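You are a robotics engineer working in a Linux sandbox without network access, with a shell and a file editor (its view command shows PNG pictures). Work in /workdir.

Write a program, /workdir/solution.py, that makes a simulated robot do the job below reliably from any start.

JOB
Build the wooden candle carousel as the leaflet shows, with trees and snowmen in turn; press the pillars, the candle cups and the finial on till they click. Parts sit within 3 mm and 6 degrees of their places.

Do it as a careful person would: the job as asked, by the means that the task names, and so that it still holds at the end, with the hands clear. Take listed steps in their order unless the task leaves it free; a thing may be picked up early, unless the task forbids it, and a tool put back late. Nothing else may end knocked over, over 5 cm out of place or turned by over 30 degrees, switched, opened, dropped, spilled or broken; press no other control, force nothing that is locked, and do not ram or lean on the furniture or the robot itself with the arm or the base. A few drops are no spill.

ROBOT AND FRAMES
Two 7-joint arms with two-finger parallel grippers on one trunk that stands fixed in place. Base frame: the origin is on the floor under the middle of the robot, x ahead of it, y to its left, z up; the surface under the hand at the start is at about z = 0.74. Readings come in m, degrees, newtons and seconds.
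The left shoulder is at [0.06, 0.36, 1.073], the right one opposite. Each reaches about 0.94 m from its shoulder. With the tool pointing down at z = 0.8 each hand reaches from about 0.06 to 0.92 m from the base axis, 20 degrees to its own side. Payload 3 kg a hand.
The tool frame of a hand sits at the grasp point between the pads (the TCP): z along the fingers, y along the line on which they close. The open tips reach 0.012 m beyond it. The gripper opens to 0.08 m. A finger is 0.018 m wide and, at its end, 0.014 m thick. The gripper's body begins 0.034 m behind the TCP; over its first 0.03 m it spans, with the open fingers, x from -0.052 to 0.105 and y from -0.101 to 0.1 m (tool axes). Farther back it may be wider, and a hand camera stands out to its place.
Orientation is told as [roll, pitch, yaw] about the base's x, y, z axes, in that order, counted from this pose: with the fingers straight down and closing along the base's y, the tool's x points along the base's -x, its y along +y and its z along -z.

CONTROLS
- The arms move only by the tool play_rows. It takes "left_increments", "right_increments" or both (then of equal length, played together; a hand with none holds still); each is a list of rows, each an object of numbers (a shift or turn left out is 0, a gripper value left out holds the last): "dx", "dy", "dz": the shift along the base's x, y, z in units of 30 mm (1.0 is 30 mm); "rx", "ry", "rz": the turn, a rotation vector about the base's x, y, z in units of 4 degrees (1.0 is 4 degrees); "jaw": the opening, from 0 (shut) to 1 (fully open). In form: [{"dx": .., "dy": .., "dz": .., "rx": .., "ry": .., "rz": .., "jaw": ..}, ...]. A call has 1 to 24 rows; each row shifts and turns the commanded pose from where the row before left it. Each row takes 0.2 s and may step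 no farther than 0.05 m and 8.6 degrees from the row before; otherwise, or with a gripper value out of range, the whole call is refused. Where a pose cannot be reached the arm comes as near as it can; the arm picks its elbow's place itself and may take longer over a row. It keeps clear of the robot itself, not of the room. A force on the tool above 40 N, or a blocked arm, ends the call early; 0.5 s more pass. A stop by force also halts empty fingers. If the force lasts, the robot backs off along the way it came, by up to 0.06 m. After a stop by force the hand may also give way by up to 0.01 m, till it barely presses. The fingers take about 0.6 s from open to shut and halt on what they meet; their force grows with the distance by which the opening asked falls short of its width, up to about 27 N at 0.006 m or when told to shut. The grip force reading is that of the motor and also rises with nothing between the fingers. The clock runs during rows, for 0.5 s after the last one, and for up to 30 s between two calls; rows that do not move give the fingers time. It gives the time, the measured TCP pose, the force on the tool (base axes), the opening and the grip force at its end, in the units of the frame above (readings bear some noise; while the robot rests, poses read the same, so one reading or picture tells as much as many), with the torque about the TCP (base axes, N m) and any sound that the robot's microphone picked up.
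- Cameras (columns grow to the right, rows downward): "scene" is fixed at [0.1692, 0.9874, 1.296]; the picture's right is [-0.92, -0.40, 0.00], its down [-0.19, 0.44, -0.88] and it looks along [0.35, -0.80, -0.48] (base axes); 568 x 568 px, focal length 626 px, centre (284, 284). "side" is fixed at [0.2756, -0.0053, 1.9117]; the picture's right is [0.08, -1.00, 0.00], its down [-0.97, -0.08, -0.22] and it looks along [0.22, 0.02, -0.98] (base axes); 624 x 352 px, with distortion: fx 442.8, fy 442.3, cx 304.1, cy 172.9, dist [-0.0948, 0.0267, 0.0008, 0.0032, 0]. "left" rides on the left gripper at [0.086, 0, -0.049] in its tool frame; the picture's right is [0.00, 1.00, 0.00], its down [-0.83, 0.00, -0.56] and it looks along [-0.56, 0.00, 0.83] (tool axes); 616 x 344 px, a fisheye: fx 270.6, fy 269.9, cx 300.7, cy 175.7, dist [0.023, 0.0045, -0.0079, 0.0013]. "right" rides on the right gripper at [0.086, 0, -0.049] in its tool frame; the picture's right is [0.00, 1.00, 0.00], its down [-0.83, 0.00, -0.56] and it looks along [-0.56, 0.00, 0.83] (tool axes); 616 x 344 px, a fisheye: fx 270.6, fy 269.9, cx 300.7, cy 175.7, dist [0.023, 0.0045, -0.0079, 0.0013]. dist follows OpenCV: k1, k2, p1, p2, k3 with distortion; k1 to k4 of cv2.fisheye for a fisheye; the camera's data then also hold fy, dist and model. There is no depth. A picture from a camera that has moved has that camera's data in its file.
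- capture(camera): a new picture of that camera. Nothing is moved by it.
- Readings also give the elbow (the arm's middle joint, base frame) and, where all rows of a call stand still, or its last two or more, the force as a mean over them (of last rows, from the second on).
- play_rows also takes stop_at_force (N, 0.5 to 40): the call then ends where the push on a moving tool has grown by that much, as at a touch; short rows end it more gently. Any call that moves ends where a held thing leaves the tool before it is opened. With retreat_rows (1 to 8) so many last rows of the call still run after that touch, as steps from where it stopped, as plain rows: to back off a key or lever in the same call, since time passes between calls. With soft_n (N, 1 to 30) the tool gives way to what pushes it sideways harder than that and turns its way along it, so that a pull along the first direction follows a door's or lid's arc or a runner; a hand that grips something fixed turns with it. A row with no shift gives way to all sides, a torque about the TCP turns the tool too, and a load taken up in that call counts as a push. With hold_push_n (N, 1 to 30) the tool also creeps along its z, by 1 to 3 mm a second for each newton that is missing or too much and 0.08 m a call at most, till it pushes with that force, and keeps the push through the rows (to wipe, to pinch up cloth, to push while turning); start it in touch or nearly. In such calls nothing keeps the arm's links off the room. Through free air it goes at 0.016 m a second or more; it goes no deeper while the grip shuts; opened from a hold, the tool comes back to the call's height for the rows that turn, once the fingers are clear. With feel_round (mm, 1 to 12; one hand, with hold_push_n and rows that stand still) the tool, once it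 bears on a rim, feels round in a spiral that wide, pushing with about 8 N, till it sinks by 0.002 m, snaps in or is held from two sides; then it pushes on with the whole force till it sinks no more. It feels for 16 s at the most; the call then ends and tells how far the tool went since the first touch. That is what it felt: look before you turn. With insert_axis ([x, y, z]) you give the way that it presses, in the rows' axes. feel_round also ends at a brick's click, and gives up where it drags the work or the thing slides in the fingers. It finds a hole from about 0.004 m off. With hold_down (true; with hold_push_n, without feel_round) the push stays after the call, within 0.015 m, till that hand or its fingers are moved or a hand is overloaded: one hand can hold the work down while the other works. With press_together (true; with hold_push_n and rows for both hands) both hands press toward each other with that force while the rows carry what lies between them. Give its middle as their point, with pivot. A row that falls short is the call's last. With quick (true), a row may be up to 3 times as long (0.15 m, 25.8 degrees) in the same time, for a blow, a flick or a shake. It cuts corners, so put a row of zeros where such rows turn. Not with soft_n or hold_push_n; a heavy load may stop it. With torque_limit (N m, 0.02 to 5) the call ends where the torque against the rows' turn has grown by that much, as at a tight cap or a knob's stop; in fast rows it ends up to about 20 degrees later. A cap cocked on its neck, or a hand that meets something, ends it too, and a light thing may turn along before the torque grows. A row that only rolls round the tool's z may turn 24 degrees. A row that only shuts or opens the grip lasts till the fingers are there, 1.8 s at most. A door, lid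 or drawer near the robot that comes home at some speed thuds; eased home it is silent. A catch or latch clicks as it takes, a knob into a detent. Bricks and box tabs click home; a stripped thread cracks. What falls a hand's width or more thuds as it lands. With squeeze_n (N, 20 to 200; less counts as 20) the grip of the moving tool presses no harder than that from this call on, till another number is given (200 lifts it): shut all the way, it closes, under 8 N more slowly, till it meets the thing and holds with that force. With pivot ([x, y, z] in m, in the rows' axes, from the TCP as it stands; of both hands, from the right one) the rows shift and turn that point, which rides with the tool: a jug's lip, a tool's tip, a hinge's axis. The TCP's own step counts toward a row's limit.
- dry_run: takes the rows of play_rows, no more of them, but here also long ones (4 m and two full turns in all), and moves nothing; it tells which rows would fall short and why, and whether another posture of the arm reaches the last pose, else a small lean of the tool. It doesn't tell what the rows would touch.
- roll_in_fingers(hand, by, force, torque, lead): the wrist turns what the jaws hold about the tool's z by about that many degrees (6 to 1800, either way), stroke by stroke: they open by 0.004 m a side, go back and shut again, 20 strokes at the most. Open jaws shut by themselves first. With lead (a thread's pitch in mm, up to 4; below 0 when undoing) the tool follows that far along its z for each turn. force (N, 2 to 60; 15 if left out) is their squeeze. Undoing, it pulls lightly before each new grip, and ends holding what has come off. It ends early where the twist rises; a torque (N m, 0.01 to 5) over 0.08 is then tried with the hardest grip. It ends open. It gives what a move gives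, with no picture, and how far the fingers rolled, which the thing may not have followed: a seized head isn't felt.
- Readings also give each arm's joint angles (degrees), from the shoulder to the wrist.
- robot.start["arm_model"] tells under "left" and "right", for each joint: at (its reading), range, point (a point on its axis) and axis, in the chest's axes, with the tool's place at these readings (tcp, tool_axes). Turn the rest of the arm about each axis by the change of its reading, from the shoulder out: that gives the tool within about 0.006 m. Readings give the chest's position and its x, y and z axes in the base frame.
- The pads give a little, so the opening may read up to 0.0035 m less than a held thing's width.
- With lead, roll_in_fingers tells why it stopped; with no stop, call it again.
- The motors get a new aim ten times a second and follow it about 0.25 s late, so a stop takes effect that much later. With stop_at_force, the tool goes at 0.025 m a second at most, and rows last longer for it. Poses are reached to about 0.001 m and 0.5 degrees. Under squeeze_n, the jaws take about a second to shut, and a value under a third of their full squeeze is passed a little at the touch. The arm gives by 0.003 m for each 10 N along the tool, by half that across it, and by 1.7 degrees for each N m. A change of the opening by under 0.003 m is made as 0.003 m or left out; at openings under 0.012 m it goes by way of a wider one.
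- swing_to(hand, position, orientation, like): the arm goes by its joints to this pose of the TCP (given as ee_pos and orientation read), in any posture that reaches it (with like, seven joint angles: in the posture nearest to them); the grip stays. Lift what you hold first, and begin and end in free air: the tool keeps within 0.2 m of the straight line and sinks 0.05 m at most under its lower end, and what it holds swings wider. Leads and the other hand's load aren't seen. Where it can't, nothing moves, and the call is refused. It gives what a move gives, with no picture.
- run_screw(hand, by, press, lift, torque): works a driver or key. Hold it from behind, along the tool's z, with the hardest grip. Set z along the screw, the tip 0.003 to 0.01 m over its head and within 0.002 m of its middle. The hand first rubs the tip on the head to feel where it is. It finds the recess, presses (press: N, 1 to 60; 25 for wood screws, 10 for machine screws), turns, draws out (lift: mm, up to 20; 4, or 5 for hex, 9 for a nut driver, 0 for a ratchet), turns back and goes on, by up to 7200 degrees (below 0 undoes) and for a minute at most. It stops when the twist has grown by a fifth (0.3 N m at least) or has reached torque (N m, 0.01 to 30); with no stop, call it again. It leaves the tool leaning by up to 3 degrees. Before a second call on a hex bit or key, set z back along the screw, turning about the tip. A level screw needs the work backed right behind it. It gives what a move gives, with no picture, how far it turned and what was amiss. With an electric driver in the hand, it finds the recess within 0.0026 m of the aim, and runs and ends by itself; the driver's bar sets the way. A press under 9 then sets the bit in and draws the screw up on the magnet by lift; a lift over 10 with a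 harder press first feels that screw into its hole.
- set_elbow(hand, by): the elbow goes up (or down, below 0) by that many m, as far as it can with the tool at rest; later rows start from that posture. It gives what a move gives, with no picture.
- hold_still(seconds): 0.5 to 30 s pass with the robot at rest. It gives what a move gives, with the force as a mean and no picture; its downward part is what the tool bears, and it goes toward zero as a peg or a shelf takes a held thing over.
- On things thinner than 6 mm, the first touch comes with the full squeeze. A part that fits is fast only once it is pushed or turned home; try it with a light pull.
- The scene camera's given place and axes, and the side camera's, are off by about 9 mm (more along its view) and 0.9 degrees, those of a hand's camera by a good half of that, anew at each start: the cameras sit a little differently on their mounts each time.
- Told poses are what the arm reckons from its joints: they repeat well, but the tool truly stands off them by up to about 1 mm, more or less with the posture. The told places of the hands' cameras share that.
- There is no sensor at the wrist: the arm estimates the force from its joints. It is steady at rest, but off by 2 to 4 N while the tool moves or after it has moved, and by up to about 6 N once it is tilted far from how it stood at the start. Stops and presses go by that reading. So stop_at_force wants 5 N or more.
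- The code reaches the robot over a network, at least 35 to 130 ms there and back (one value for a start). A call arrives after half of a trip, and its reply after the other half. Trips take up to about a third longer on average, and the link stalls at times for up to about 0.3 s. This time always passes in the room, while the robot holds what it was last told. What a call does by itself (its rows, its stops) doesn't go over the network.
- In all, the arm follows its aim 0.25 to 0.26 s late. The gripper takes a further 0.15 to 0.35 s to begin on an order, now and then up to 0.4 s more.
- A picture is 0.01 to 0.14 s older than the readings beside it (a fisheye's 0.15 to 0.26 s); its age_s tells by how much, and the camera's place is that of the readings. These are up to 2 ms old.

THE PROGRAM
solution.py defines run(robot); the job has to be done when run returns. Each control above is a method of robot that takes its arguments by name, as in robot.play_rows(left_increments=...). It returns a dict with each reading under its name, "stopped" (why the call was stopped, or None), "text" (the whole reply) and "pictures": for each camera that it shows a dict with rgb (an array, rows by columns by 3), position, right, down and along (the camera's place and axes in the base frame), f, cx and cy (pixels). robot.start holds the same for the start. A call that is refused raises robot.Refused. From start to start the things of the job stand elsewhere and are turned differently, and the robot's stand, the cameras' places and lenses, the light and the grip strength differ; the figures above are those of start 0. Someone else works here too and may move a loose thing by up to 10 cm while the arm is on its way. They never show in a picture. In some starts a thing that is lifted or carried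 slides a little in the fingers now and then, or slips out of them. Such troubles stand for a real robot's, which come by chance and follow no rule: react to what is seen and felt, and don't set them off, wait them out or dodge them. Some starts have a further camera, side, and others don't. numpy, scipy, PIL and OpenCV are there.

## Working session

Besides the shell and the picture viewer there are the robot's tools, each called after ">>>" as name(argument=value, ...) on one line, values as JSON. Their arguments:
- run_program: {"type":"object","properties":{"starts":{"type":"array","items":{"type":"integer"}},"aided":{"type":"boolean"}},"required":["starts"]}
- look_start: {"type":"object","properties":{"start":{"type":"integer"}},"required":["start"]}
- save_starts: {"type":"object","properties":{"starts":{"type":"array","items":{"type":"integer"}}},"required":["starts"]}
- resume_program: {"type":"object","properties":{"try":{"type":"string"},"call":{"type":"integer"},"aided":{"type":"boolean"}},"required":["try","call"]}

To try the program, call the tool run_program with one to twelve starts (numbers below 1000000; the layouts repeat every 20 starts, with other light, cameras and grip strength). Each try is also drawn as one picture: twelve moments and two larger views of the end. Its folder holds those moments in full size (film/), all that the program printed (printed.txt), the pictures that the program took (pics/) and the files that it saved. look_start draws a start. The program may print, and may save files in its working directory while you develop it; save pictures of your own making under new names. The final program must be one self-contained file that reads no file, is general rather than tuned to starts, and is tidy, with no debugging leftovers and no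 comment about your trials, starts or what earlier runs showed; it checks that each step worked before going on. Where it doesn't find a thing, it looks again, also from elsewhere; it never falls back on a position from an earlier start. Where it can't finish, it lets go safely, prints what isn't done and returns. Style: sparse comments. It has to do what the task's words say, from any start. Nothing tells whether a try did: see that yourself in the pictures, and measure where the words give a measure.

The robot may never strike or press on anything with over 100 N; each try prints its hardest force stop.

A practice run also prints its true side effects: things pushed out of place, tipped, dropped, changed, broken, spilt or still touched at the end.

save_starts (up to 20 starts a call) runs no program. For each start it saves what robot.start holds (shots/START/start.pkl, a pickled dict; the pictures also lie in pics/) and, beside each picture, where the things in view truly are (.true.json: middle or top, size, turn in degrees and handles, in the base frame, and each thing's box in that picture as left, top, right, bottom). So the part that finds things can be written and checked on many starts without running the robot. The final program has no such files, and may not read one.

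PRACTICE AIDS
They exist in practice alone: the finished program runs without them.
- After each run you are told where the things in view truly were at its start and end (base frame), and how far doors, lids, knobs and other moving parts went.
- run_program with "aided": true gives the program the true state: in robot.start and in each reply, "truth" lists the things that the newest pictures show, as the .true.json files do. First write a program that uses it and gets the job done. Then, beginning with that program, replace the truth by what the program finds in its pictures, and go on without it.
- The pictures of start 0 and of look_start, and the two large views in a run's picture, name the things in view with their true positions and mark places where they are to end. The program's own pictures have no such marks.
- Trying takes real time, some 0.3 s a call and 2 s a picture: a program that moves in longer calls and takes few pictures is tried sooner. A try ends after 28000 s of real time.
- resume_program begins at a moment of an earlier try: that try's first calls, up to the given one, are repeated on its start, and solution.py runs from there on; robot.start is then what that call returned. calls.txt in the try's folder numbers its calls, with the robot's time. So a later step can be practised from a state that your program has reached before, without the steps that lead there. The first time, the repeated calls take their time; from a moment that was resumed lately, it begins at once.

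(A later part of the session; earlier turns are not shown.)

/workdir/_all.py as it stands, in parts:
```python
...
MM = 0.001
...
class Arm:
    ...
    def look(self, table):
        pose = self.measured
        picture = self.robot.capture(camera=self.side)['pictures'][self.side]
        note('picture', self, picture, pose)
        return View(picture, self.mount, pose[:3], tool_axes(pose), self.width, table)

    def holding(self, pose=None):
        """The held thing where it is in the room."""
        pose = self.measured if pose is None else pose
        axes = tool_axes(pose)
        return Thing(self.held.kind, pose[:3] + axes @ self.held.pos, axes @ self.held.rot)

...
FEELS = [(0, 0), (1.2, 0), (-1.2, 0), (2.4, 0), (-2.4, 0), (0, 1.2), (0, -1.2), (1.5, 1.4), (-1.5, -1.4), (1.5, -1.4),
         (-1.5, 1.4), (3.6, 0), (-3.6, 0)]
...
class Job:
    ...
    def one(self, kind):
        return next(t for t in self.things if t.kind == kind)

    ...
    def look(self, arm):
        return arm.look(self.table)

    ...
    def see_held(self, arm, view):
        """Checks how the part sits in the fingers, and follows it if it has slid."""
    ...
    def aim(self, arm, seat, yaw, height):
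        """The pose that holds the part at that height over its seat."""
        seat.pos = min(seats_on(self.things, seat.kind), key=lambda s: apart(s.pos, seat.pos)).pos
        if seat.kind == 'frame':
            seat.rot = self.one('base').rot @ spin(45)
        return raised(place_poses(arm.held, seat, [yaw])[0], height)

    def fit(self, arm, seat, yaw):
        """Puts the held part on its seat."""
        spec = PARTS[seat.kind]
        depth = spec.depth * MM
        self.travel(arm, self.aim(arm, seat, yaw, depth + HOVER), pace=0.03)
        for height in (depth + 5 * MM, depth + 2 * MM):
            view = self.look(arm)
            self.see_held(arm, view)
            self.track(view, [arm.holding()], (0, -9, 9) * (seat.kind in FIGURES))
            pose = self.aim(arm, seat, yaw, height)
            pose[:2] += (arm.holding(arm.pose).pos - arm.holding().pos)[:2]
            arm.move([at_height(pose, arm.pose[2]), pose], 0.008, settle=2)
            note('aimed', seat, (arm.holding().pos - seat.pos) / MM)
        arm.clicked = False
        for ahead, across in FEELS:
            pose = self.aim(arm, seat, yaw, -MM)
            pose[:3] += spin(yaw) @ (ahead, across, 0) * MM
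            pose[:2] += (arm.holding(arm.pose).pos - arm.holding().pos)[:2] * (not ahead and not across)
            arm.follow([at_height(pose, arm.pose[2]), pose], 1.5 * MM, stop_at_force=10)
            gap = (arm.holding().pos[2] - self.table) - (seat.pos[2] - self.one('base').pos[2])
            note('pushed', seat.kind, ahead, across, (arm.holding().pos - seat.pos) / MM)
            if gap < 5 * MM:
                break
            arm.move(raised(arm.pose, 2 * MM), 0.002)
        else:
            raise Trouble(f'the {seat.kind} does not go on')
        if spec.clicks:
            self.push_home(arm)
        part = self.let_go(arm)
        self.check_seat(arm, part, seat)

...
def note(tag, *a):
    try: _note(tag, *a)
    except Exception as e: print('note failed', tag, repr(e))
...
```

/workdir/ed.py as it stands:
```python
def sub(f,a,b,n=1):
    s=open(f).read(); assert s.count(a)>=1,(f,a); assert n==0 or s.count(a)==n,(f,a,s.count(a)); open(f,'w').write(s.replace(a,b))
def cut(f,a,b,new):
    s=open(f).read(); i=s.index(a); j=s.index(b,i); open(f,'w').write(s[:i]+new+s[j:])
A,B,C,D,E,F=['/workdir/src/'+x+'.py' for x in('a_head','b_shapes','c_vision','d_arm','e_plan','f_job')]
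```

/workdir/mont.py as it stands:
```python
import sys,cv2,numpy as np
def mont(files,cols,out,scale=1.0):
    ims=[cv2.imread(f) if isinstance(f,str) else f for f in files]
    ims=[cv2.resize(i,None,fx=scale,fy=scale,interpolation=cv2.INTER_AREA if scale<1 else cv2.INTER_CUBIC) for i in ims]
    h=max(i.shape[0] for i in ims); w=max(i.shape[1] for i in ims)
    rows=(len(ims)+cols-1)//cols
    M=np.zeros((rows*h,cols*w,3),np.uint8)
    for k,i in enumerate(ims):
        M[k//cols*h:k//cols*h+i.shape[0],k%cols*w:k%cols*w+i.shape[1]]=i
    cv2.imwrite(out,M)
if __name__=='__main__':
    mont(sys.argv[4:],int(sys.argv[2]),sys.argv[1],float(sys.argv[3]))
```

```bash
cd /workdir && ls runs | tail -8; ls runs/020* | head -40; cat pz.py; cat pv.py; cat ends.py; cat build.py
```

```text
020_start414
020_start415
020_start416
020_start417
020_start418
020_start419
021_start412
022_start412
runs/020_start410:
calls.txt
film
film.png
pics
printed.txt
solution.py

runs/020_start411:
calls.txt
film
film.png
pics
printed.txt
solution.py

runs/020_start412:
calls.txt
film
film.png
pics
printed.txt
solution.py

runs/020_start413:
calls.txt
film
film.png
pics
printed.txt
solution.py

runs/020_start414:
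calls.txt
film
film.png
pics
printed.txt
solution.py

import sys,glob,cv2,os,json
from mont import mont
ims=[]; box=eval(os.environ.get('BOX','(170,60,430,344)')); s=float(os.environ.get('S',1.6))
for n in sys.argv[2:]:
    r=sys.argv[1]
    if ':' in n: r,n=n.split(':')
    f=glob.glob('runs/%s*/pics/%03d_*.png'%(r,int(n)))[0]; j=json.load(open(f[:-3]+'json')); print(n,j['position'],j['along'])
    im=cv2.resize(cv2.imread(f)[box[1]:box[3],box[0]:box[2]],None,fx=s,fy=s,interpolation=cv2.INTER_CUBIC); cv2.putText(im,n,(5,18),0,.6,(0,0,255),2); ims.append(im)
mont(ims,4,'v/a.jpg')
import sys,glob,cv2,os
from mont import mont
ims=[]
for n in sys.argv[2:]:
    f=glob.glob('runs/%s*/pics/%03d_*.png'%(sys.argv[1],int(n)))[0]
    im=cv2.resize(cv2.imread(f),None,fx=.68,fy=.68,interpolation=cv2.INTER_AREA); cv2.putText(im,n,(5,18),0,.6,(0,0,255),2); ims.append(im)
mont(ims,4,'v/a.jpg')
import sys,glob,cv2,numpy as np
from mont import mont
ims=[]
for r in sorted(glob.glob('runs/%s_*'%sys.argv[1])):
    f=sorted(glob.glob(r+'/pics/*.png'),key=lambda f:int(f.split('/')[-1].split('_')[0]))[-1]
    im=cv2.imread(f)[0:344,130:470].copy(); cv2.putText(im,r[-3:],(5,18),0,.6,(0,0,255),2); ims.append(im)
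mont(ims,5,'v/a.jpg')
import glob,sys,re
src=''.join(open(f).read() for f in sorted(glob.glob('/workdir/src/[a-z]_*.py')))
if len(sys.argv)>1 and sys.argv[1]=='final':
    src=''.join(l for l in src.splitlines(True) if not l.lstrip().startswith('note('))
else:
    src+=open('/workdir/devnote.py').read()
    for f in sys.argv[1:]: src+=open(f).read()
open('/workdir/solution.py','w').write(src); compile(src,'s','exec'); print(len(src.splitlines()),'lines')
```

```bash
cd /workdir && sed -n 760,800p src/f_job.py; for s in 411 417 418; do echo == $s; cat runs/020_start$s/printed.txt | head -40; wc -l runs/020_start$s/calls.txt; done; head -5 runs/020_start411/calls.txt; grep -n -i -E "reach|force" runs/020_start411/calls.txt | cut -c1-220 | head -20
```

```text
            except Trouble as trouble:
                print(f'{trouble}; looking again')
                note('TROUBLE', trouble)
                setbacks, in_a_row, lost = setbacks + 1, in_a_row + 1, True


def run(robot):
    job = Job(robot)
    note("job", job)
    job.build()
    for arm in job.arms:
        try:
            job.free_hand(arm)
            job.park(arm)
        except Trouble as trouble:
            print(trouble)
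    left = [' and '.join(kinds) for kinds in STEPS if job.undone(kinds)]
    print('Not done: ' + ', '.join(left) if left else 'The carousel is built.')
== 411
the right arm stopped: out of reach; looking again
The carousel is built.
658 runs/020_start411/calls.txt
== 417
the left arm stopped: stopped in row 6 (left hand): the held thing left the tool; the commanded pose is now the measured one; looking again
the cup is not where it was; looking again
The carousel is built.
738 runs/020_start417/calls.txt
== 418
the finial is not where it was; looking again
the finial is not in the fingers as it should be; looking again
The carousel is built.
664 runs/020_start418/calls.txt
1 0.8 s play_rows
2 2.4 s play_rows
3 3.2 s play_rows
4 4.0 s play_rows
5 7.0 s play_rows
```

```bash
cd /workdir && cat src/d_arm.py
```

```text
# ---------------------------------------------------------------- the arms
# A pose is (x, y, z, roll, pitch, yaw) of the TCP; a pitch below 0 leans the hand to its camera's side.

CAMERA, CAMERA_LOOKS = np.array([0.086, 0, -0.049]), np.array([-0.563, 0, 0.826])
MARGINS = (2, 4, 7, 11, 16)
TRAVEL_HEIGHT = 1.1


class Trouble(Exception):
    """A step did not go as it should."""


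def tool_axes(poses):
    return Rotation.from_euler('xyz', np.asarray(poses)[..., 3:], degrees=True).as_matrix() * (-1, 1, -1)


def raised(pose, by):
    return np.asarray(pose) + (0, 0, by, 0, 0, 0)


def at_height(pose, z):
    return raised(pose, z - pose[2])


def camera_pose(eye, yaw, pitch):
    pose = np.array([*eye, 0, pitch, yaw], float)
    pose[:3] -= tool_axes(pose) @ CAMERA
    return pose


def shell(low, high, step=6):
    """Points on the faces of the block between two four-sided ends."""
    low, high = np.array(low, float), np.array(high, float)
    counts = [int(np.linalg.norm(d) / step) + 2 for d in (low[1] - low[0], low[3] - low[0], high[0] - low[0])]
    u, v, w = np.array(list(itertools.product(*(np.linspace(0, 1, n) for n in counts)))).T
    keep = (u % 1 == 0) | (v % 1 == 0) | (w % 1 == 0)
    blend = np.c_[(1 - u) * (1 - v), u * (1 - v), u * v, (1 - u) * v]
    return (blend @ low * (1 - w[:, None]) + blend @ high * w[:, None])[keep] * MM


FINGER_POINTS = np.vstack([shell(slab((-9, 9), (0, 14), 12), slab((-9, 9), (0, 17), -6)),
                           shell(slab((-9, 9), (4, 17), -6), slab((-10.5, 10.5), (14, 30), -34))])
BODY_POINTS = np.vstack([
    shell(slab((-20, 20), (-101, 101), -34), slab((-21, 21), (-101, 101), -100), 7),
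    shell(slab((-20, 20), (-30, 30), -50), slab((-32, 32), (-25, 25), -100), 8),
    shell(slab((-52, -28), (-16, 16), -46), slab((-52, -28), (-16, 16), -80)),
    shell([(92, -12, -52), (108, -12, -70), (108, 12, -70), (92, 12, -52)],
          [(71, -12, -64), (89, -12, -84), (89, 12, -84), (71, 12, -64)]),
    shell(slab((20, 86), (-10, 10), -62), slab((20, 86), (-10, 10), -90), 8),
    *(ring(r, -z, 44) * MM for r, z in ((38, 100), (45, 103), (48, 112), (50, 122), (50, 134), (50, 148))),
    globe((0, 62, -130), 28, 120)])
WRIST_POINTS = globe((0, 0, 0), 53, 70)


def finger_points(width):
    points = FINGER_POINTS + (0, width / 2, 0)
    return np.vstack([points, points * (1, -1, 1)])


class Relief:
    """Height maps of the things on the table, grown by each of the margins."""

    LOW, SIZE = np.array([0.0, -0.9]), (1300, 1900)

    def __init__(self, things, table):
        self.table = table
        posts = np.vstack([np.zeros((0, 4))] + [t.posts() for t in things])
        self.posts = posts[np.argsort(posts[:, 3])]
        self.maps = {}

    def heights(self, points, margin):
        if margin not in self.maps:
            image = np.zeros(self.SIZE, np.uint16)
            for x, y, r, top in (self.posts - (*self.LOW, 0, 0)) / MM:
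                centre = round(y * 4), round(x * 4)
                cv2.circle(image, centre, round((r + margin) * 4), 10 * (top + margin), -1, shift=2)
            self.maps[margin] = image.ravel()
        i, j = (np.clip((points[..., k] - self.LOW[k]) / MM + 0.5, 0, self.SIZE[k] - 1).astype(np.int32)
                for k in (0, 1))
        return self.maps[margin][i * self.SIZE[1] + j] * np.float32(0.1 * MM)

    def lift(self, points, margin):
        """How far each set of points must rise to keep the margin."""
        return (np.maximum(self.heights(points, margin), self.table + margin * MM) - points[..., 2]).max(-1)

    def room(self, poses, width):
        """The widest margin that the hand keeps at each pose, or 0."""
        axes = tool_axes(poses).transpose(0, 2, 1).astype(np.float32)
        body, fingers = (np.float32(poses[:, None, :3]) + np.float32(p) @ axes
                         for p in (BODY_POINTS, finger_points(width)))
        room = np.zeros(len(poses))
        alive = np.flatnonzero(fingers[..., 2].min(1) > self.table + 0.5 * MM)
        for margin in MARGINS:
            alive = alive[(self.heights(fingers[alive], margin) <= fingers[alive, :, 2] + 0.8 * margin * MM).all(1)]
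            alive = alive[self.lift(body[alive], margin) <= 0]
            room[alive] = margin
        return room


class Arm:
    def __init__(self, robot, side):
        self.robot, self.side, self.mount = robot, side, Mount()
        self.sign = 1 if side == 'left' else -1
        self.shoulder = np.array(robot.start['chest position']) + (0.06, 0.36 * self.sign, 0)
        self.park = np.array([0.42, 0.66 * self.sign, TRAVEL_HEIGHT, 0, 0, 0])
        self.reading, self.held, self.gripped, self.clicked = robot.start, None, 0.0, False
        self.pose = np.zeros(6)
        self.pose = self.unwind(self.measured[None])[0]

    @property
    def measured(self):
        pose = np.r_[self.reading[self.side + '_ee_pos'], self.reading[self.side + '_orientation']]
        pose[5] = self.pose[5] + wrap(pose[5] - self.pose[5])
        return pose

    @property
    def width(self):
        return self.reading[self.side + '_width']

    @property
    def push(self):
        return self.reading[self.side + '_ft_force'][2]

    def azimuth(self, poses):
        d = poses[:, :3] - 0.207 * tool_axes(poses)[..., 2] - self.shoulder
        return np.degrees(np.arctan2(d[:, 1], d[:, 0]))

    def unwind(self, poses):
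        """The same poses, with the yaw counted the way that the last joint can turn."""
        middle = self.azimuth(poses) - 45 * self.sign
        return np.c_[poses[:, :5], middle + wrap(poses[:, 5] - middle)]

    def posture(self, poses):
        """With the elbow up: how far inside its limits the arm is (about mm), and points on wrist and forearm."""
        axes = tool_axes(poses)
        z = axes[..., 2]
        knuckle = poses[:, :3] - 0.207 * z
        back = -unit((knuckle - self.shoulder) * (1, 1, 0))
        for _ in range(5):
            wrist = knuckle + 0.088 * back
            span = np.linalg.norm(wrist - self.shoulder, axis=1)
            out = (wrist - self.shoulder) / span[:, None]
            dip = np.arccos(np.clip((span ** 2 + 0.393 ** 2 - 0.327 ** 2) / (2 * 0.393 * span), -1, 1)) + 0.211
            forearm = out * np.cos(dip)[:, None] - unit(UP - out * out[:, 2:]) * np.sin(dip)[:, None]
            straight = (forearm * z).sum(1)
            back = unit(back - unit(forearm - z * straight[:, None]) * 3)
            back = unit(back - z * (back * z).sum(1, keepdims=True))
        hinge = np.cross(z, back)
        twist = np.degrees(np.arccos(np.clip((hinge * unit(np.cross(UP, out))).sum(1), -1, 1)))
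        roll = poses[:, 5] - self.azimuth(poses)
        roll += wrap(np.degrees(np.arctan2((back * axes[..., 1]).sum(1), (back * axes[..., 0]).sum(1))) - roll)
        ease = np.min([(0.712 - span) / MM, (span - 0.27) / MM, (np.minimum(wrist, knuckle)[:, 0] - 0.2) / MM,
                       2 * (152 - np.abs(roll + 45 * self.sign)), 2 * (100 - twist), 300 * (1.08 - straight)], 0)
        centres = np.stack([knuckle + 0.04 * z, knuckle, knuckle - 0.04 * z]
                           + [wrist + hinge * side - forearm * d for side in (-0.04, 0.04) for d in (0, 0.09, 0.18)], 1)
        return ease, (centres[:, :, None] + WRIST_POINTS).reshape(len(poses), -1, 3)

    def ease(self, poses, relief):
        ease, wrist = self.posture(poses)
        return np.where(relief.lift(wrist, 11) > 0, -1.0, ease)

    def route(self, start, end, relief, width, held=None):
        """Poses from start to end that clear everything, and low with a load; None if out of reach."""
        local = np.vstack([BODY_POINTS[::2], finger_points(width)[::2]] + ([held.envelope()] if held else []))
        far, best = apart(start, end) > 0.03, None
        across = np.cross(unit((end - start)[:3] * (1, 1, 0)), UP)
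        inward = unit((self.shoulder - (start + end)[:3] / 2) * (1, 1, 0))
        bows = [across * size for size in ((0, -0.1, 0.1, -0.2, 0.2) if far else (0,))]
        for k, bow in enumerate(bows + [inward * size for size in (0.06, 0.12, 0.2)]):
            if best is not None and (held is None or k >= len(bows)):
                break
            size = np.linalg.norm(bow)
            count = int((np.linalg.norm((end - start) * (1, 1, 0, 0, 0.002, 0.002)) + 2 * size) / 0.012) + 3
            t = np.linspace(0, 1, count)[:, None]
            poses = start + (end - start) * t + np.r_[bow, 0, 0, 0] * 4 * t * (1 - t)
            poses[:, 2] = max(min(start[2], end[2]), relief.table + 0.24 * (far and not held))
            points = poses[:, None, :3] + local @ tool_axes(poses).transpose(0, 2, 1)
            lift = np.maximum(relief.lift(points, 16) + 0.008, relief.lift(self.posture(poses)[1], 16) + 0.01)
            z = poses[:, 2] + np.maximum(lift, 0)
            z = np.max([z, np.r_[z[1:], z[-1]], np.r_[z[0], z[:-1]]], 0)
            z[0], z[-1] = max(z[0], start[2]), max(z[-1], end[2])
            poses[:, 2] = np.minimum(np.maximum.accumulate(z), np.maximum.accumulate(z[::-1])[::-1])
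            ease = self.posture(poses)[0]
            cost = poses[:, 2].mean() + 0.3 * size
            if ease.min() > min(ease[0], 0) - 3 and (best is None or cost < best[0]):
                best = cost, np.vstack([poses, end])
        return None if best is None else best[1]

    def spaced(self, poses, pace):
        """Poses a row apart along the way, at about pace (m) a row and closer at both ends."""
        poses = np.vstack([self.pose, poses])
        steps = np.diff(poses, axis=0)
        length = np.r_[0, np.cumsum(np.maximum(np.linalg.norm(steps[:, :3], axis=1) / pace,
                                               np.linalg.norm(steps[:, 3:], axis=1) / min(8, 300 * pace)) + 1e-6)]
        count = int(np.ceil(length[-1]))
        shares = np.ones(count) if count < 3 else np.r_[0.35, 0.7, np.ones(count - 2), 0.7, 0.35]
        marks = np.cumsum(shares) / shares.sum() * length[-1]
        return np.stack([np.interp(marks, length, column) for column in poses.T], 1)

    def rows(self, poses):
        poses = np.vstack([self.pose, poses])
        axes = tool_axes(poses)
        turns = Rotation.from_matrix(axes[1:] @ axes[:-1].transpose(0, 2, 1)).as_rotvec(degrees=True)
        values = np.c_[np.diff(poses[:, :3], axis=0) / 0.03, turns / 4]
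        return [dict(zip(('dx', 'dy', 'dz', 'rx', 'ry', 'rz'), map(float, v))) for v in values]

    def can_follow(self, *legs):
        poses = np.vstack([leg[np.unique(np.linspace(0, len(leg) - 1, 24 // len(legs)).astype(int))] for leg in legs])
        try:
            reply = self.robot.dry_run(**{self.side + '_increments': self.rows(poses)})
        except self.robot.Refused:
            return False
        note('dry', self.side, reply['text'][:400] if 'fall short' in reply['text'] else 'ok')
        return 'fall short' not in reply['text']

    def play(self, rows, **options):
        try:
            self.reading = self.robot.play_rows(**{self.side + '_increments': rows}, **options)
        except self.robot.Refused as refusal:
            raise Trouble(f'the {self.side} arm refuses: {refusal}')
        self.clicked |= any(word in str(self.reading.get('heard')) for word in ('snap', 'click'))
        note('play', self, len(rows), options)
        short = any('out of reach' in key for key in self.reading)
        return self.reading['stopped'] or ('out of reach' if short else None)

    def follow(self, poses, pace=0.04, jaw=None, settle=0, **options):
        """Moves along the poses; returns why it stopped early, or None."""
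        marks = self.spaced(poses, pace)
        rows = self.rows(marks)
        if jaw is not None:
            rows[0]['jaw'] = min(jaw / 0.08, 1.0)
        rows += [{'dx': 0.0}] * settle
        for first in range(0, len(rows), 24):
            stopped = self.play(rows[first:first + 24], **options)
            self.pose = marks[min(first + 24, len(marks)) - 1]
            if stopped:
                self.pose = self.measured
                return stopped
        return None

    def move(self, poses, pace=0.04, **options):
        stopped = self.follow(poses, pace, **options)
        if stopped:
            raise Trouble(f'the {self.side} arm stopped: {stopped}')
        if self.held and self.width < 0.002:
            raise Trouble(f'the {self.held.kind} slipped out')

    def jaws(self, width):
        self.play([{'jaw': min(width / 0.08, 1.0)}])

    def look(self, table):
        pose = self.measured
        picture = self.robot.capture(camera=self.side)['pictures'][self.side]
        note('picture', self, picture, pose)
        return View(picture, self.mount, pose[:3], tool_axes(pose), self.width, table)

    def holding(self, pose=None):
        """The held thing where it is in the room."""
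        pose = self.measured if pose is None else pose
        axes = tool_axes(pose)
        return Thing(self.held.kind, pose[:3] + axes @ self.held.pos, axes @ self.held.rot)

    @property
    def swivel(self):
        return abs(self.reading[self.side + '_joint angles'][2])

    def raise_elbow(self):
        if self.swivel > 12:
            try:
                self.reading = self.robot.set_elbow(hand=self.side, by=0.15)
                note('play', self, 0, 'elbow')
            except self.robot.Refused:
                return
            self.pose = self.measured

    def untwist(self):
        """Takes the plain posture with the elbow up, at the parking place."""
        try:
            self.reading = self.robot.swing_to(hand=self.side, position=[float(v) for v in raised(self.park, 0.05)[:3]],
                                               orientation=[0.0, 0.0, 0.0], like=[-40, -18, 0, 131, 0, 67, -40])
            note('play', self, 0, 'swing')
        except self.robot.Refused:
            return
        self.pose = self.unwind(self.measured[None])[0]


def squared_up(held):
    """The held thing as the closing pads leave it: centred, and square to them unless held by its ends."""
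    if abs(held.axis[1]) < 0.9:
        held.move(0, Rotation.align_vectors([held.axis * (1, 0, 1)], [held.axis])[0].as_matrix())
        held.pos[1] = 0
    return held


def in_tool(thing, pose):
    axes = tool_axes(pose)
    return Thing(thing.kind, (thing.pos - pose[:3]) @ axes, axes.T @ thing.rot)
```

```bash
cd /workdir && awk '{$1="";$2="";$3="";print}' runs/020_start417/calls.txt | sort | uniq -c; cat devnote.py; cat lg.py; cat probe.py; cat mkres.py
```

```text
    159    capture
     25    dry_run
    396    play_rows
    151    set_elbow
      7    swing_to


import pickle as _pk, time as _time, os as _os
_LOG = None
_N = {'pic': 0, 'state': 0, 't0': _time.time(), 't': 0.0}
def _f(x):
    if isinstance(x, Thing):
        return '<%s %.1f %.1f %.1f tip%.1f %.1f%s>' % (x.kind, *(x.pos * 1000), x.tip, x.yaw if x.tip < 20 and x.shape.period else bearing(x.axis), ' S' * bool(x.seated))
    if isinstance(x, Move):
        return 'cost %.1f %s %s pick %s -> %s place %s' % (x.cost, x.arm.side, _f(x.part), _f(x.pick), _f(x.goal), _f(x.place) if x.goal else '[0 0 0|0 0 0] open %.0f' % (x.opening * 1000))
    if isinstance(x, (float, np.floating)): return '%.2f' % x
    if isinstance(x, np.ndarray) and x.shape == (6,) and abs(x[2]) > 0.6 and abs(x[2]) < 1.4 and abs(x[0]) < 1.1: return '[%.1f %.1f %.1f|%.1f %.1f %.1f]' % (*(x[:3] * 1000), *x[3:])
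    if isinstance(x, (np.ndarray, list, tuple)): return '[' + ' '.join(map(_f, x)) + ']'
    return str(x)
def note(tag, *a):
    try: _note(tag, *a)
    except Exception as e: print('note failed', tag, repr(e))
def _note(tag, *a):
    global _LOG
    if _os.environ.get('NOTE') == 'off': return
    if _LOG is None: _LOG = open('log.txt', 'w') if not _os.environ.get('NOTE') else __import__('sys').stdout
    if tag == 'resume':
        return
    if tag == 'play':
        arm, n, o = a; r = arm.reading; s = arm.side; _N['t'] = r['time_s']
        a = (s[0], n, o or '', arm.measured, 'F', r[s + '_ft_force'], 'w%.1f' % (arm.width * 1000), 'q', [round(q) for q in r[s + '_joint angles']], (r['stopped'] or '')[:70], r.get('heard') or '', [k for k in r if 'reach' in k] or '')
        tag = '  play'
    if tag == 'picture':
        arm, p, pose = a; _N['pic'] += 1
        d = {k: v for k, v in p.items() if k != 'rgb'}
        job = _N.get('job')
        th = [(t.kind, t.pos, t.rot, t.seated, t.fast) for t in job.things] if job else []
        _os.makedirs('views', exist_ok=True)
        _pk.dump(dict(pic=d, png=cv2.imencode('.png', p['rgb'])[1], pose=pose, width=arm.width, side=arm.side, error=arm.mount.error, things=th, table=job.table if job else 0.741,
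                      held=(arm.held.kind, arm.held.pos, arm.held.rot) if arm.held else None), open('views/%03d.pkl' % _N['pic'], 'wb'))
        a = (_N['pic'],)
    if tag == 'job':
        _N['job'] = a[0]; return
    if tag == 'state':
        job = a[0]; _N['state'] += 1
        _os.makedirs('views', exist_ok=True)
        _pk.dump(dict(things=[(t.kind, t.pos, t.rot, t.seated, t.fast) for t in job.things], table=job.table, area=job.area, time=_N['t'],
                      arms=[(m.pose, m.mount.error) for m in job.arms]), open('views/state%02d.pkl' % _N['state'], 'wb'))
        a = (_N['state'], 'real %.0f' % (_time.time() - _N['t0']))
    print('%.1f' % _N['t'], tag, *map(_f, a), file=_LOG, flush=True)
import sys,re,glob
def brief(f,t0=0,t1=1e9):
    out=[]; cur=''
    for l in open(f):
        w=l.split(); t=float(w[0]); tag=w[1]
        if not t0<=t<=t1: continue
        if tag=='move':
            m=re.search(r'cost (\S+) (\w)\w+ <(\w+) (\S+) (\S+).*?\|\S+ (\S+) (\S+)\].*\|\S+ (\S+) (\S+)\]',l)
            out.append(cur); cur='%d %s %s c%s p%.0f/%.0f:'%(t,m[2],m[3],m[1],float(m[6]),float(m[8]))+(' GRIP'+w[-1] if 'open' in w else '')
        elif tag=='at': cur+=' at'+w[3] if float(w[3])<.65 else ''
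        elif tag=='held':
            cur+=' h'+w[3][1:] if float(w[3])<.7 else ''
        elif tag=='slid': cur+=' SLID'+re.sub(r'(\.\d)\d',r'\1',' '.join(w[2:]))
        elif tag=='turn' and w[2]!='options' and abs(float(w[2]))>2.5: cur+=' turn'+w[2]
        elif tag in('elbow','swing'): cur+=' '+' '.join(w[1:])[:150]
        elif tag=='track': cur+=' t'+w[2][1:] if float(w[2])<.65 else ''
        elif tag=='pushed': cur+=' P%.1f'%float(w[7][:-1])
        elif tag=='check': cur+=' C'+re.sub(r'(\.\d)\d',r'\1',' '.join(w[3:-1]))
        elif tag=='picture': cur+=' #'+w[2] if ' #' not in cur else ''
        elif tag=='play':
            if 'snap' in l or 'thud' in l or 'click' in l: cur+=' !'+re.search(r'(snap|thud|click)',l)[1]+(re.search(r"force': (\d+)",l) or ['',''])[1]
            elif re.search(r"\] \S.*[a-z]{4}",l[l.index(' q '):]) and 'the force on the tool changed' not in l: cur+=' !'+l[l.index(' q '):].split(']',1)[1].strip()[:60]
        elif tag=='dry' and 'ok' not in w: cur+=' D('+(re.search(r'\(row \d+: ([^;)]*)',l) or ['','?'])[1][:32]+')'
        elif tag=='examined': cur+='\n   ex %s %s'%(w[2],re.sub(r'(\d)\.\d\b',r'\1',re.sub(r'<\w+ ','<',' '.join(w[3:])))[:125])
        elif tag in('TROUBLE','press'): cur+=' '+' '.join(w[1:]).replace('TROUBLE','!!')[:70]
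    out.append(cur); return '\n'.join(out)
if __name__=='__main__':
    for f in sorted(glob.glob('/workdir/runs/'+sys.argv[1]+'*/log.txt')): print(f.split('/')[-2]); print(re.sub(r'( D\([^)]*\))\1+',r'\1+',brief(f,*map(float,sys.argv[2:]))))
def run(robot):
    for side in ('left', 'right'):
        print(side, [robot.start[side + k] for k in ('_ee_pos', '_orientation', '_ft_force', '_torque', '_width')])
    print(robot.start['stopped'], robot.start['text'][:500])
    robot.capture(camera='left'); robot.capture(camera='right'); robot.capture(camera='scene')
# python3 mkres.py RUN VIEW [stop_kind] -> res.py : a harness that gives a resumed program its memory
import sys,pickle,glob,base64
run=glob.glob('/workdir/runs/'+sys.argv[1]+'*')[0]
v=pickle.load(open(run+'/views/%03d.pkl'%int(sys.argv[2]),'rb')); s=pickle.load(open(sorted(glob.glob(run+'/views/state*'))[0],'rb'))
d=dict(things=v['things'],table=v['table'],area=s['area'],errors=[a[1] for a in s['arms']],held=v['held'],side=v['side'])
open('/workdir/res.py','w').write('''

import base64 as _b64
_M = _pk.loads(_b64.b64decode(%r))
_init = Job.__init__
def _init2(self, robot):
    _init(self, robot)
    self.table, self.area = _M['table'], _M['area']
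    for k, p, r, s, f in _M['things']:
        t = Thing(k, p, r); t.seated, t.fast, t.sure = s, f, True; self.things.append(t)
    self.home = self.things[0].copy()
    for arm, e in zip(self.arms, _M['errors']):
        arm.mount.error, arm.mount.known = e.copy(), True
Job.__init__ = _init2
STEPS_TO_DO = %r
_undone = Job.undone
Job.undone = lambda self, kinds: _undone(self, kinds) if STEPS.index(kinds) < STEPS_TO_DO else 0
'''%(base64.b64encode(pickle.dumps(d)),int(sys.argv[3]) if len(sys.argv)>3 else 9))
```

View /workdir/runs/020_start417/film.png

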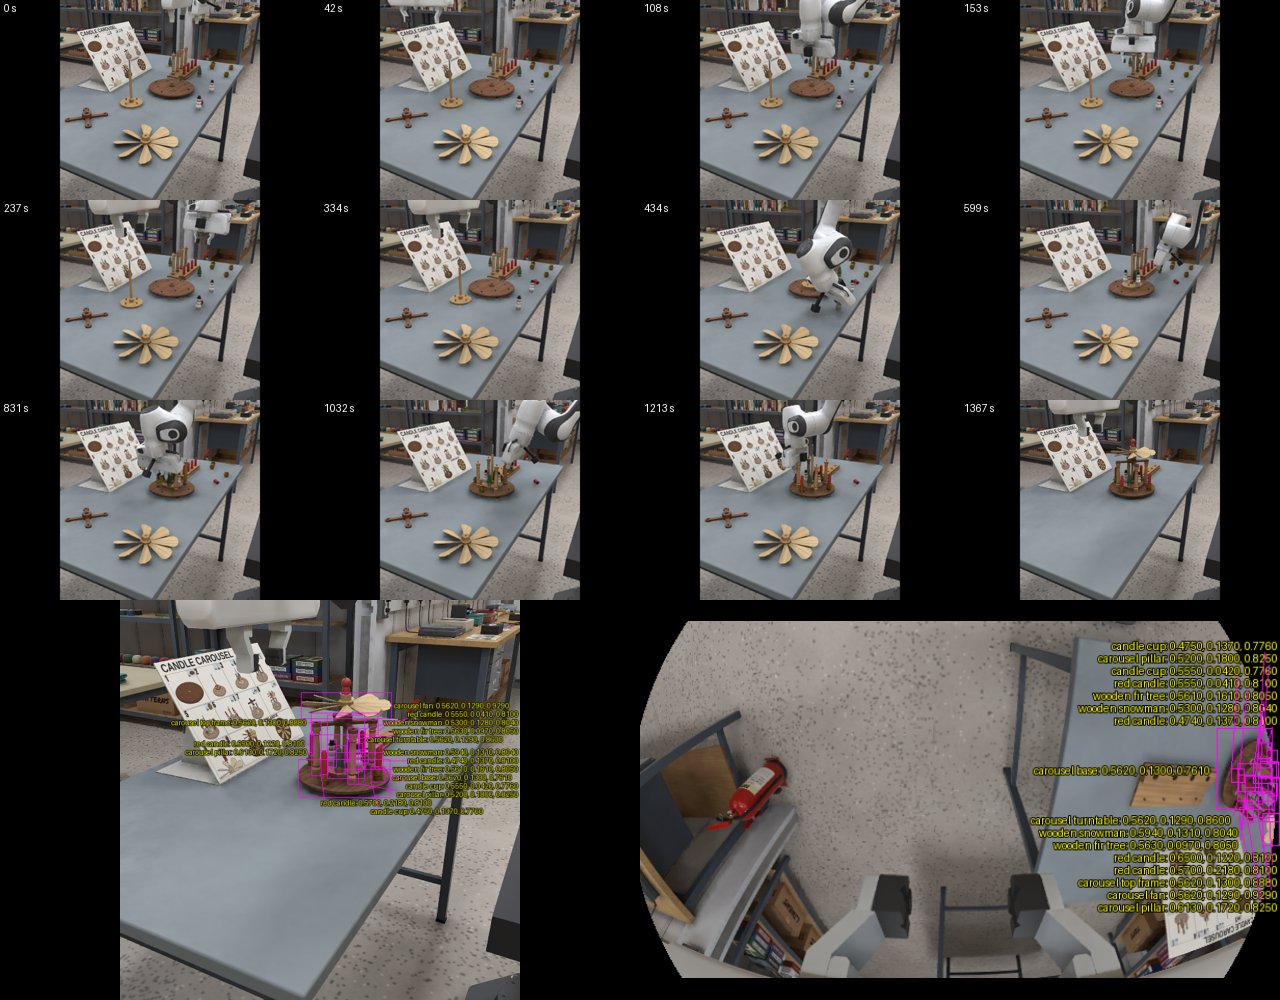

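```bash
cd /workdir && cat > e23.py <<'EOF'
from ed import *
sub(F, """        arm.clicked = False
        for ahead, across in FEELS:
            pose = self.aim(arm, seat, yaw, -MM)
""", """        arm.clicked = False
        for k, (ahead, across) in enumerate(FEELS):
            pose = self.aim(arm, seat, yaw, -MM)
""")
sub(F, """            gap = (arm.holding().pos[2] - self.table) - (seat.pos[2] - self.one('base').pos[2])
            note('pushed', seat.kind, ahead, across, (arm.holding().pos - seat.pos) / MM)
            if gap < 5 * MM:
                break
""", """            note('pushed', seat.kind, ahead, across, (arm.holding().pos - seat.pos) / MM)
            if k % 6 == 0 and not self.is_down(arm, seat):
                self.see_held(arm, self.look(arm))
            if self.is_down(arm, seat):
                break
""")
sub(F, """    def fit(self, arm, seat, yaw):
""", """    def is_down(self, arm, seat):
        return arm.holding().pos[2] - self.table < seat.pos[2] - self.one('base').pos[2] + 5 * MM

    def fit(self, arm, seat, yaw):
""")
EOF
python3 e23.py && python3 build.py && sed -n 1,80p src/e_plan.py
```

```text
2051 lines
# ---------------------------------------------------------------- planning

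# heights: where to grip it along its axis, best first; floor: how low the fingertips may reach on it;
# opening: to pass over it; pitch: the handiest; depth: how far it goes on to its seat;
# rests: how it can lie, as (tip, height of its foot).
Part = namedtuple('Part', 'heights floor opening pitch depth clicks rests')
PARTS = {
    'turntable': Part((168, 110, 70), 0, 24, 0, 18, False, [(104, 47.6)]),
    'tree': Part((33, 24, 43), 0, 38, -33, 10, False, [(95, 13.6)]),
    'snowman': Part((36, 30, 16), 0, 37, -33, 10, False, [(94, 12.9)]),
    'pillar': Part((108, 80, 50), 0, 34, -8, 10, True, [(90, 10)]),
    'cup': Part((0,), 15.6, 36, -8, 9.5, True, [(71, 10.4), (113, 20.5), (180, 27.7)]),
    'candle': Part((48, 36), 0, 28, -8, 12.7, False, [(90, 6.9)]),
    'frame': Part((0,), 1.2, 28, -16, 79, False, []),
    'fan': Part((0,), 21.8, 38, 0, 43.5, False, []),
    'finial': Part((22.8,), 0, 36, 55, 9.3, True, [(85, 8.8)]),
}
PITCHES = (-36, -33, -30, -24, -16, -8, 0, 8, 16, 24, 32, 40)
STEEP_PITCHES = (-36, -28, -16, 0, 16, 28, 40, 52, 64)
YAWS = np.arange(0, 360, 12)
FRAME_GRIP = 48 * MM
HOVER = 0.04

Move = namedtuple('Move', 'cost arm part pick opening goal place')


def grid_of_poses(pitches, yaws):
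    return np.array([(0, 0, 0, 0, pitch, yaw) for pitch in pitches for yaw in yaws], float)


def pick_poses(part, table):
    """Hand poses that grip the part."""
    spec = PARTS[part.kind]
    yaws = YAWS if abs(part.axis[2]) > 0.97 else bearing(part.axis) + np.array([0, 180])
    poses = grid_of_poses(PITCHES, part.yaw + np.arange(0, 360, 90) if part.kind == 'frame' else yaws)
    x, z = tool_axes(poses)[..., 0], tool_axes(poses)[..., 2]
    reach = 12 * np.abs(z @ part.axis) + 9 * np.abs(x @ part.axis)
    level = max(part.envelope()[:, 2].min(), table)
    found = []
    for height in spec.heights[:1] if part.standing else spec.heights:
        height = np.maximum(height, spec.floor + reach)
        if part.kind == 'cup':
            height = np.where(z @ part.axis > 0, 11.4 - reach, height)
        tcp = part.pos + np.outer(height * MM, part.axis)
        if part.kind == 'frame':
            tcp += unit(x * (1, 1, 0)) * FRAME_GRIP
        low = level + (1.2 + 12 * np.abs(z[:, 2]) + 9 * np.abs(x[:, 2])) * MM
        found.append(np.c_[tcp + z * (np.maximum(low - tcp[:, 2], 0) / z[:, 2])[:, None], poses[:, 3:]])
    return np.vstack(found)


def upright_pitch(held):
    return np.degrees(np.arctan2(held.axis[0], -held.axis[2]))


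def place_poses(held, goal, yaws=YAWS):
    """Hand poses that bring the held thing to the goal."""
    upright = upright_pitch(held)
    if abs(goal.axis[2]) < 0.97:
        poses = np.array([(0, 0, 0, 0, upright + goal.tip, bearing(goal.axis)),
                          (0, 0, 0, 0, upright - goal.tip, bearing(-goal.axis))])
    else:
        poses = grid_of_poses([upright + 180 * (not goal.standing)], yaws)
    poses[:, 4] = wrap(poses[:, 4])
    if held.kind == 'frame':
        own = (tool_axes(poses) @ held.rot)[:, :, 0]
        poses[:, 5] += wrap(goal.yaw - np.degrees(np.arctan2(own[:, 1], own[:, 0])), 90)
    poses[:, :3] = goal.pos - tool_axes(poses) @ held.pos
    return poses


def resting(kind, spot, level, rest=(0, 0), yaw=0):
    thing = Thing(kind, spot, spin(yaw) @ turn([0, np.radians(rest[0]), 0]))
    thing.pos += spot - thing.middle
    thing.pos[2] = level + rest[1] * MM
    return thing


class Planner:
    """Finds the hand poses for a move that keep well clear of everything and well within reach."""
```

>>> run_program(starts=[411,412,417,418])

```text
start 411: the program ran to its end; ended at 1086 s after 582 calls; force stops 0; side effects: none; picture: runs/023_start411/film.png
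truly, at the start (base frame, m): carousel base middle [0.506, 0.047, 0.761], turned -91.0 degrees; carousel turntable middle [0.642, 0.268, 0.835], turned -172.0 degrees; wooden snowman middle [0.415, -0.314, 0.77], turned 151.0 degrees; red candle middle [0.536, -0.111, 0.779], turned -91.0 degrees; wooden fir tree middle [0.33, -0.175, 0.771], turned -77.0 degrees; red candle middle [0.535, -0.171, 0.779], turned -91.0 degrees; wooden snowman middle [0.686, -0.069, 0.77], turned -54.0 degrees; red candle middle [0.534, -0.231, 0.779], turned -91.0 degrees; wooden fir tree middle [0.704, -0.163, 0.771], turned -154.0 degrees; red candle middle [0.533, -0.291, 0.779], turned -91.0 degrees; carousel top frame middle [0.702, 0.471, 0.751], turned -81.0 degrees; carousel fan middle [0.424, 0.484, 0.757], turned -154.0 degrees; carousel pillar middle [0.6, -0.113, 0.81], turned -91.0 degrees; candle cup middle [0.34, -0.119, 0.754], turned -143.0 degrees; carousel pillar middle [0.599, -0.173, 0.81], turned -91.0 degrees; candle cup middle [0.347, 0.058, 0.754], turned -98.0 degrees
truly, at the end (base frame, m): carousel base middle [0.505, 0.046, 0.761], turned -90.0 degrees; carousel turntable middle [0.505, 0.046, 0.86], turned -73.0 degrees; wooden snowman middle [0.475, 0.037, 0.804], turned -73.0 degrees; red candle middle [0.505, -0.042, 0.81], turned -115.0 degrees; wooden fir tree middle [0.496, 0.077, 0.805], turned 0.0 degrees; red candle middle [0.505, 0.135, 0.81], turned -92.0 degrees; wooden snowman middle [0.535, 0.055, 0.804], turned -77.0 degrees; red candle middle [0.417, 0.046, 0.81], turned 136.0 degrees; wooden fir tree middle [0.515, 0.016, 0.805], turned -140.0 degrees; red candle middle [0.594, 0.046, 0.81], turned -67.0 degrees; carousel top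 frame middle [0.505, 0.046, 0.888], turned -90.0 degrees; carousel fan middle [0.505, 0.046, 0.929], turned -156.0 degrees; carousel pillar middle [0.459, 0.093, 0.825], turned -89.0 degrees; candle cup middle [0.505, 0.134, 0.776], turned -95.0 degrees; carousel pillar middle [0.552, 0.093, 0.825], turned -91.0 degrees; candle cup middle [0.417, 0.046, 0.776], turned -74.0 degrees
The carousel is built.

start 412: the program ran to its end; ended at 1561 s after 799 calls; force stops 0; side effects: none; picture: runs/023_start412/film.png
truly, at the start (base frame, m): carousel base middle [0.517, 0.226, 0.761], turned 93.0 degrees; carousel turntable middle [0.708, 0.359, 0.835], turned -87.0 degrees; wooden snowman middle [0.701, 0.207, 0.77], turned 162.0 degrees; red candle middle [0.573, 0.055, 0.779], turned -82.0 degrees; wooden fir tree middle [0.863, -0.153, 0.771], turned -84.0 degrees; red candle middle [0.582, -0.004, 0.779], turned -82.0 degrees; wooden snowman middle [0.562, -0.207, 0.77], turned -104.0 degrees; red candle middle [0.59, -0.064, 0.779], turned -82.0 degrees; wooden fir tree middle [0.487, -0.005, 0.771], turned 12.0 degrees; red candle middle [0.598, -0.123, 0.779], turned -82.0 degrees; carousel top frame middle [0.859, 0.539, 0.751], turned -91.0 degrees; carousel fan middle [0.524, 0.592, 0.757], turned -93.0 degrees; carousel pillar middle [0.637, 0.064, 0.81], turned -82.0 degrees; candle cup middle [0.535, -0.281, 0.754], turned 127.0 degrees; carousel pillar middle [0.645, 0.004, 0.81], turned -82.0 degrees; candle cup middle [0.43, -0.125, 0.754], turned -14.0 degrees
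truly, at the end (base frame, m): carousel base middle [0.517, 0.227, 0.761], turned 93.0 degrees; carousel turntable middle [0.516, 0.227, 0.86], turned 150.0 degrees; wooden snowman middle [0.544, 0.211, 0.804], turned 16.0 degrees; red candle middle [0.428, 0.223, 0.81], turned -57.0 degrees; wooden fir tree middle [0.501, 0.199, 0.805], turned -61.0 degrees; red candle middle [0.513, 0.315, 0.81], turned -70.0 degrees; wooden snowman middle [0.488, 0.243, 0.804], turned 138.0 degrees; red candle middle [0.52, 0.139, 0.81], turned -83.0 degrees; wooden fir tree middle [0.532, 0.254, 0.805], turned 23.0 degrees; red candle middle [0.605, 0.231, 0.81], turned -94.0 degrees; carousel top frame middle [0.517, 0.227, 0.888], turned -177.0 degrees; carousel fan middle [0.517, 0.227, 0.929], turned -89.0 degrees; carousel pillar middle [0.565, 0.183, 0.825], turned -82.0 degrees; candle cup middle [0.513, 0.315, 0.776], turned 154.0 degrees; carousel pillar middle [0.468, 0.272, 0.825], turned -81.0 degrees; candle cup middle [0.605, 0.231, 0.776], turned -13.0 degrees
not found: snowman; looking again
the left arm stopped: stopped in row 7 (left hand): the held thing left the tool; the commanded pose is now the measured one; looking again
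no way to move the turntable; looking again
the cup was missed; looking again
The carousel is built.

start 417: the program ran to its end; ended at 1426 s after 746 calls; force stops 0; side effects: none; picture: runs/023_start417/film.png
truly, at the start (base frame, m): carousel base middle [0.564, 0.13, 0.761], turned -95.0 degrees; carousel turntable middle [0.648, 0.343, 0.835], turned -103.0 degrees; wooden snowman middle [0.383, 0.266, 0.77], turned 27.0 degrees; red candle middle [0.578, -0.06, 0.779], turned -90.0 degrees; wooden fir tree middle [0.735, -0.221, 0.771], turned 33.0 degrees; red candle middle [0.578, -0.12, 0.779], turned -90.0 degrees; wooden snowman middle [0.389, 0.069, 0.77], turned -123.0 degrees; red candle middle [0.578, -0.18, 0.779], turned -90.0 degrees; wooden fir tree middle [0.513, -0.125, 0.771], turned -47.0 degrees; red candle middle [0.578, -0.24, 0.779], turned -90.0 degrees; carousel top frame middle [0.726, 0.521, 0.751], turned -89.0 degrees; carousel fan middle [0.448, 0.566, 0.757], turned -151.0 degrees; carousel pillar middle [0.642, -0.06, 0.81], turned -90.0 degrees; candle cup middle [0.489, -0.287, 0.754], turned -144.0 degrees; carousel pillar middle [0.642, -0.12, 0.81], turned -90.0 degrees; candle cup middle [0.502, -0.357, 0.754], turned -84.0 degrees
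truly, at the end (base frame, m): carousel base middle [0.563, 0.13, 0.761], turned -95.0 degrees; carousel turntable middle [0.562, 0.129, 0.86], turned -164.0 degrees; wooden snowman middle [0.593, 0.138, 0.804], turned 129.0 degrees; red candle middle [0.475, 0.138, 0.81], turned -66.0 degrees; wooden fir tree middle [0.571, 0.099, 0.805], turned 22.0 degrees; red candle middle [0.651, 0.122, 0.81], turned -90.0 degrees; wooden snowman middle [0.532, 0.12, 0.804], turned 128.0 degrees; red candle middle [0.571, 0.218, 0.81], turned -90.0 degrees; wooden fir tree middle [0.553, 0.16, 0.805], turned -131.0 degrees; red candle middle [0.554, 0.042, 0.81], turned -115.0 degrees; carousel top frame middle [0.563, 0.13, 0.888], turned 175.0 degrees; carousel fan middle [0.562, 0.129, 0.929], turned -150.0 degrees; carousel pillar middle [0.613, 0.172, 0.825], turned -91.0 degrees; candle cup middle [0.554, 0.042, 0.776], turned 144.0 degrees; carousel pillar middle [0.52, 0.18, 0.825], turned -89.0 degrees; candle cup middle [0.475, 0.138, 0.776], turned 168.0 degrees
the left arm stopped: stopped in row 13 (left hand): the held thing left the tool; the commanded pose is now the measured one; looking again
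the cup was missed; looking again
The carousel is built.

start 418: the program ran to its end; ended at 1299 s after 683 calls; force stops 0; side effects: none; picture: runs/023_start418/film.png
truly, at the start (base frame, m): carousel base middle [0.62, 0.09, 0.761], turned -90.0 degrees; carousel turntable middle [0.707, 0.292, 0.835], turned -92.0 degrees; wooden snowman middle [0.408, 0.072, 0.77], turned -44.0 degrees; red candle middle [0.607, -0.13, 0.779], turned -90.0 degrees; wooden fir tree middle [0.506, -0.279, 0.771], turned -128.0 degrees; red candle middle [0.608, -0.19, 0.779], turned -90.0 degrees; wooden snowman middle [0.463, 0.063, 0.77], turned 4.0 degrees; red candle middle [0.608, -0.25, 0.779], turned -90.0 degrees; wooden fir tree middle [0.74, -0.296, 0.771], turned -73.0 degrees; red candle middle [0.608, -0.31, 0.779], turned -90.0 degrees; carousel top frame middle [0.757, 0.456, 0.751], turned 63.0 degrees; carousel fan middle [0.497, 0.365, 0.757], turned -59.0 degrees; carousel pillar middle [0.671, -0.13, 0.81], turned -90.0 degrees; candle cup middle [0.43, -0.093, 0.754], turned 51.0 degrees; carousel pillar middle [0.672, -0.19, 0.81], turned -90.0 degrees; candle cup middle [0.74, -0.065, 0.754], turned -1.0 degrees
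truly, at the end (base frame, m): carousel base middle [0.621, 0.09, 0.761], turned -89.0 degrees; carousel turntable middle [0.62, 0.09, 0.86], turned -172.0 degrees; wooden snowman middle [0.652, 0.095, 0.804], turned -100.0 degrees; red candle middle [0.709, 0.092, 0.81], turned -138.0 degrees; wooden fir tree middle [0.625, 0.059, 0.805], turned -16.0 degrees; red candle middle [0.62, 0.179, 0.81], turned -89.0 degrees; wooden snowman middle [0.589, 0.086, 0.804], turned -105.0 degrees; red candle middle [0.622, 0.002, 0.81], turned -89.0 degrees; wooden fir tree middle [0.616, 0.122, 0.805], turned -73.0 degrees; red candle middle [0.533, 0.089, 0.81], turned -180.0 degrees; carousel top frame middle [0.622, 0.09, 0.888], turned 1.0 degrees; carousel fan middle [0.621, 0.091, 0.929], turned -66.0 degrees; carousel pillar middle [0.667, 0.137, 0.825], turned -112.0 degrees; candle cup middle [0.709, 0.091, 0.776], turned 59.0 degrees; carousel pillar middle [0.575, 0.043, 0.825], turned -88.0 degrees; candle cup middle [0.533, 0.089, 0.776], turned 0.0 degrees
the cup is not where it was; looking again
The carousel is built.
```

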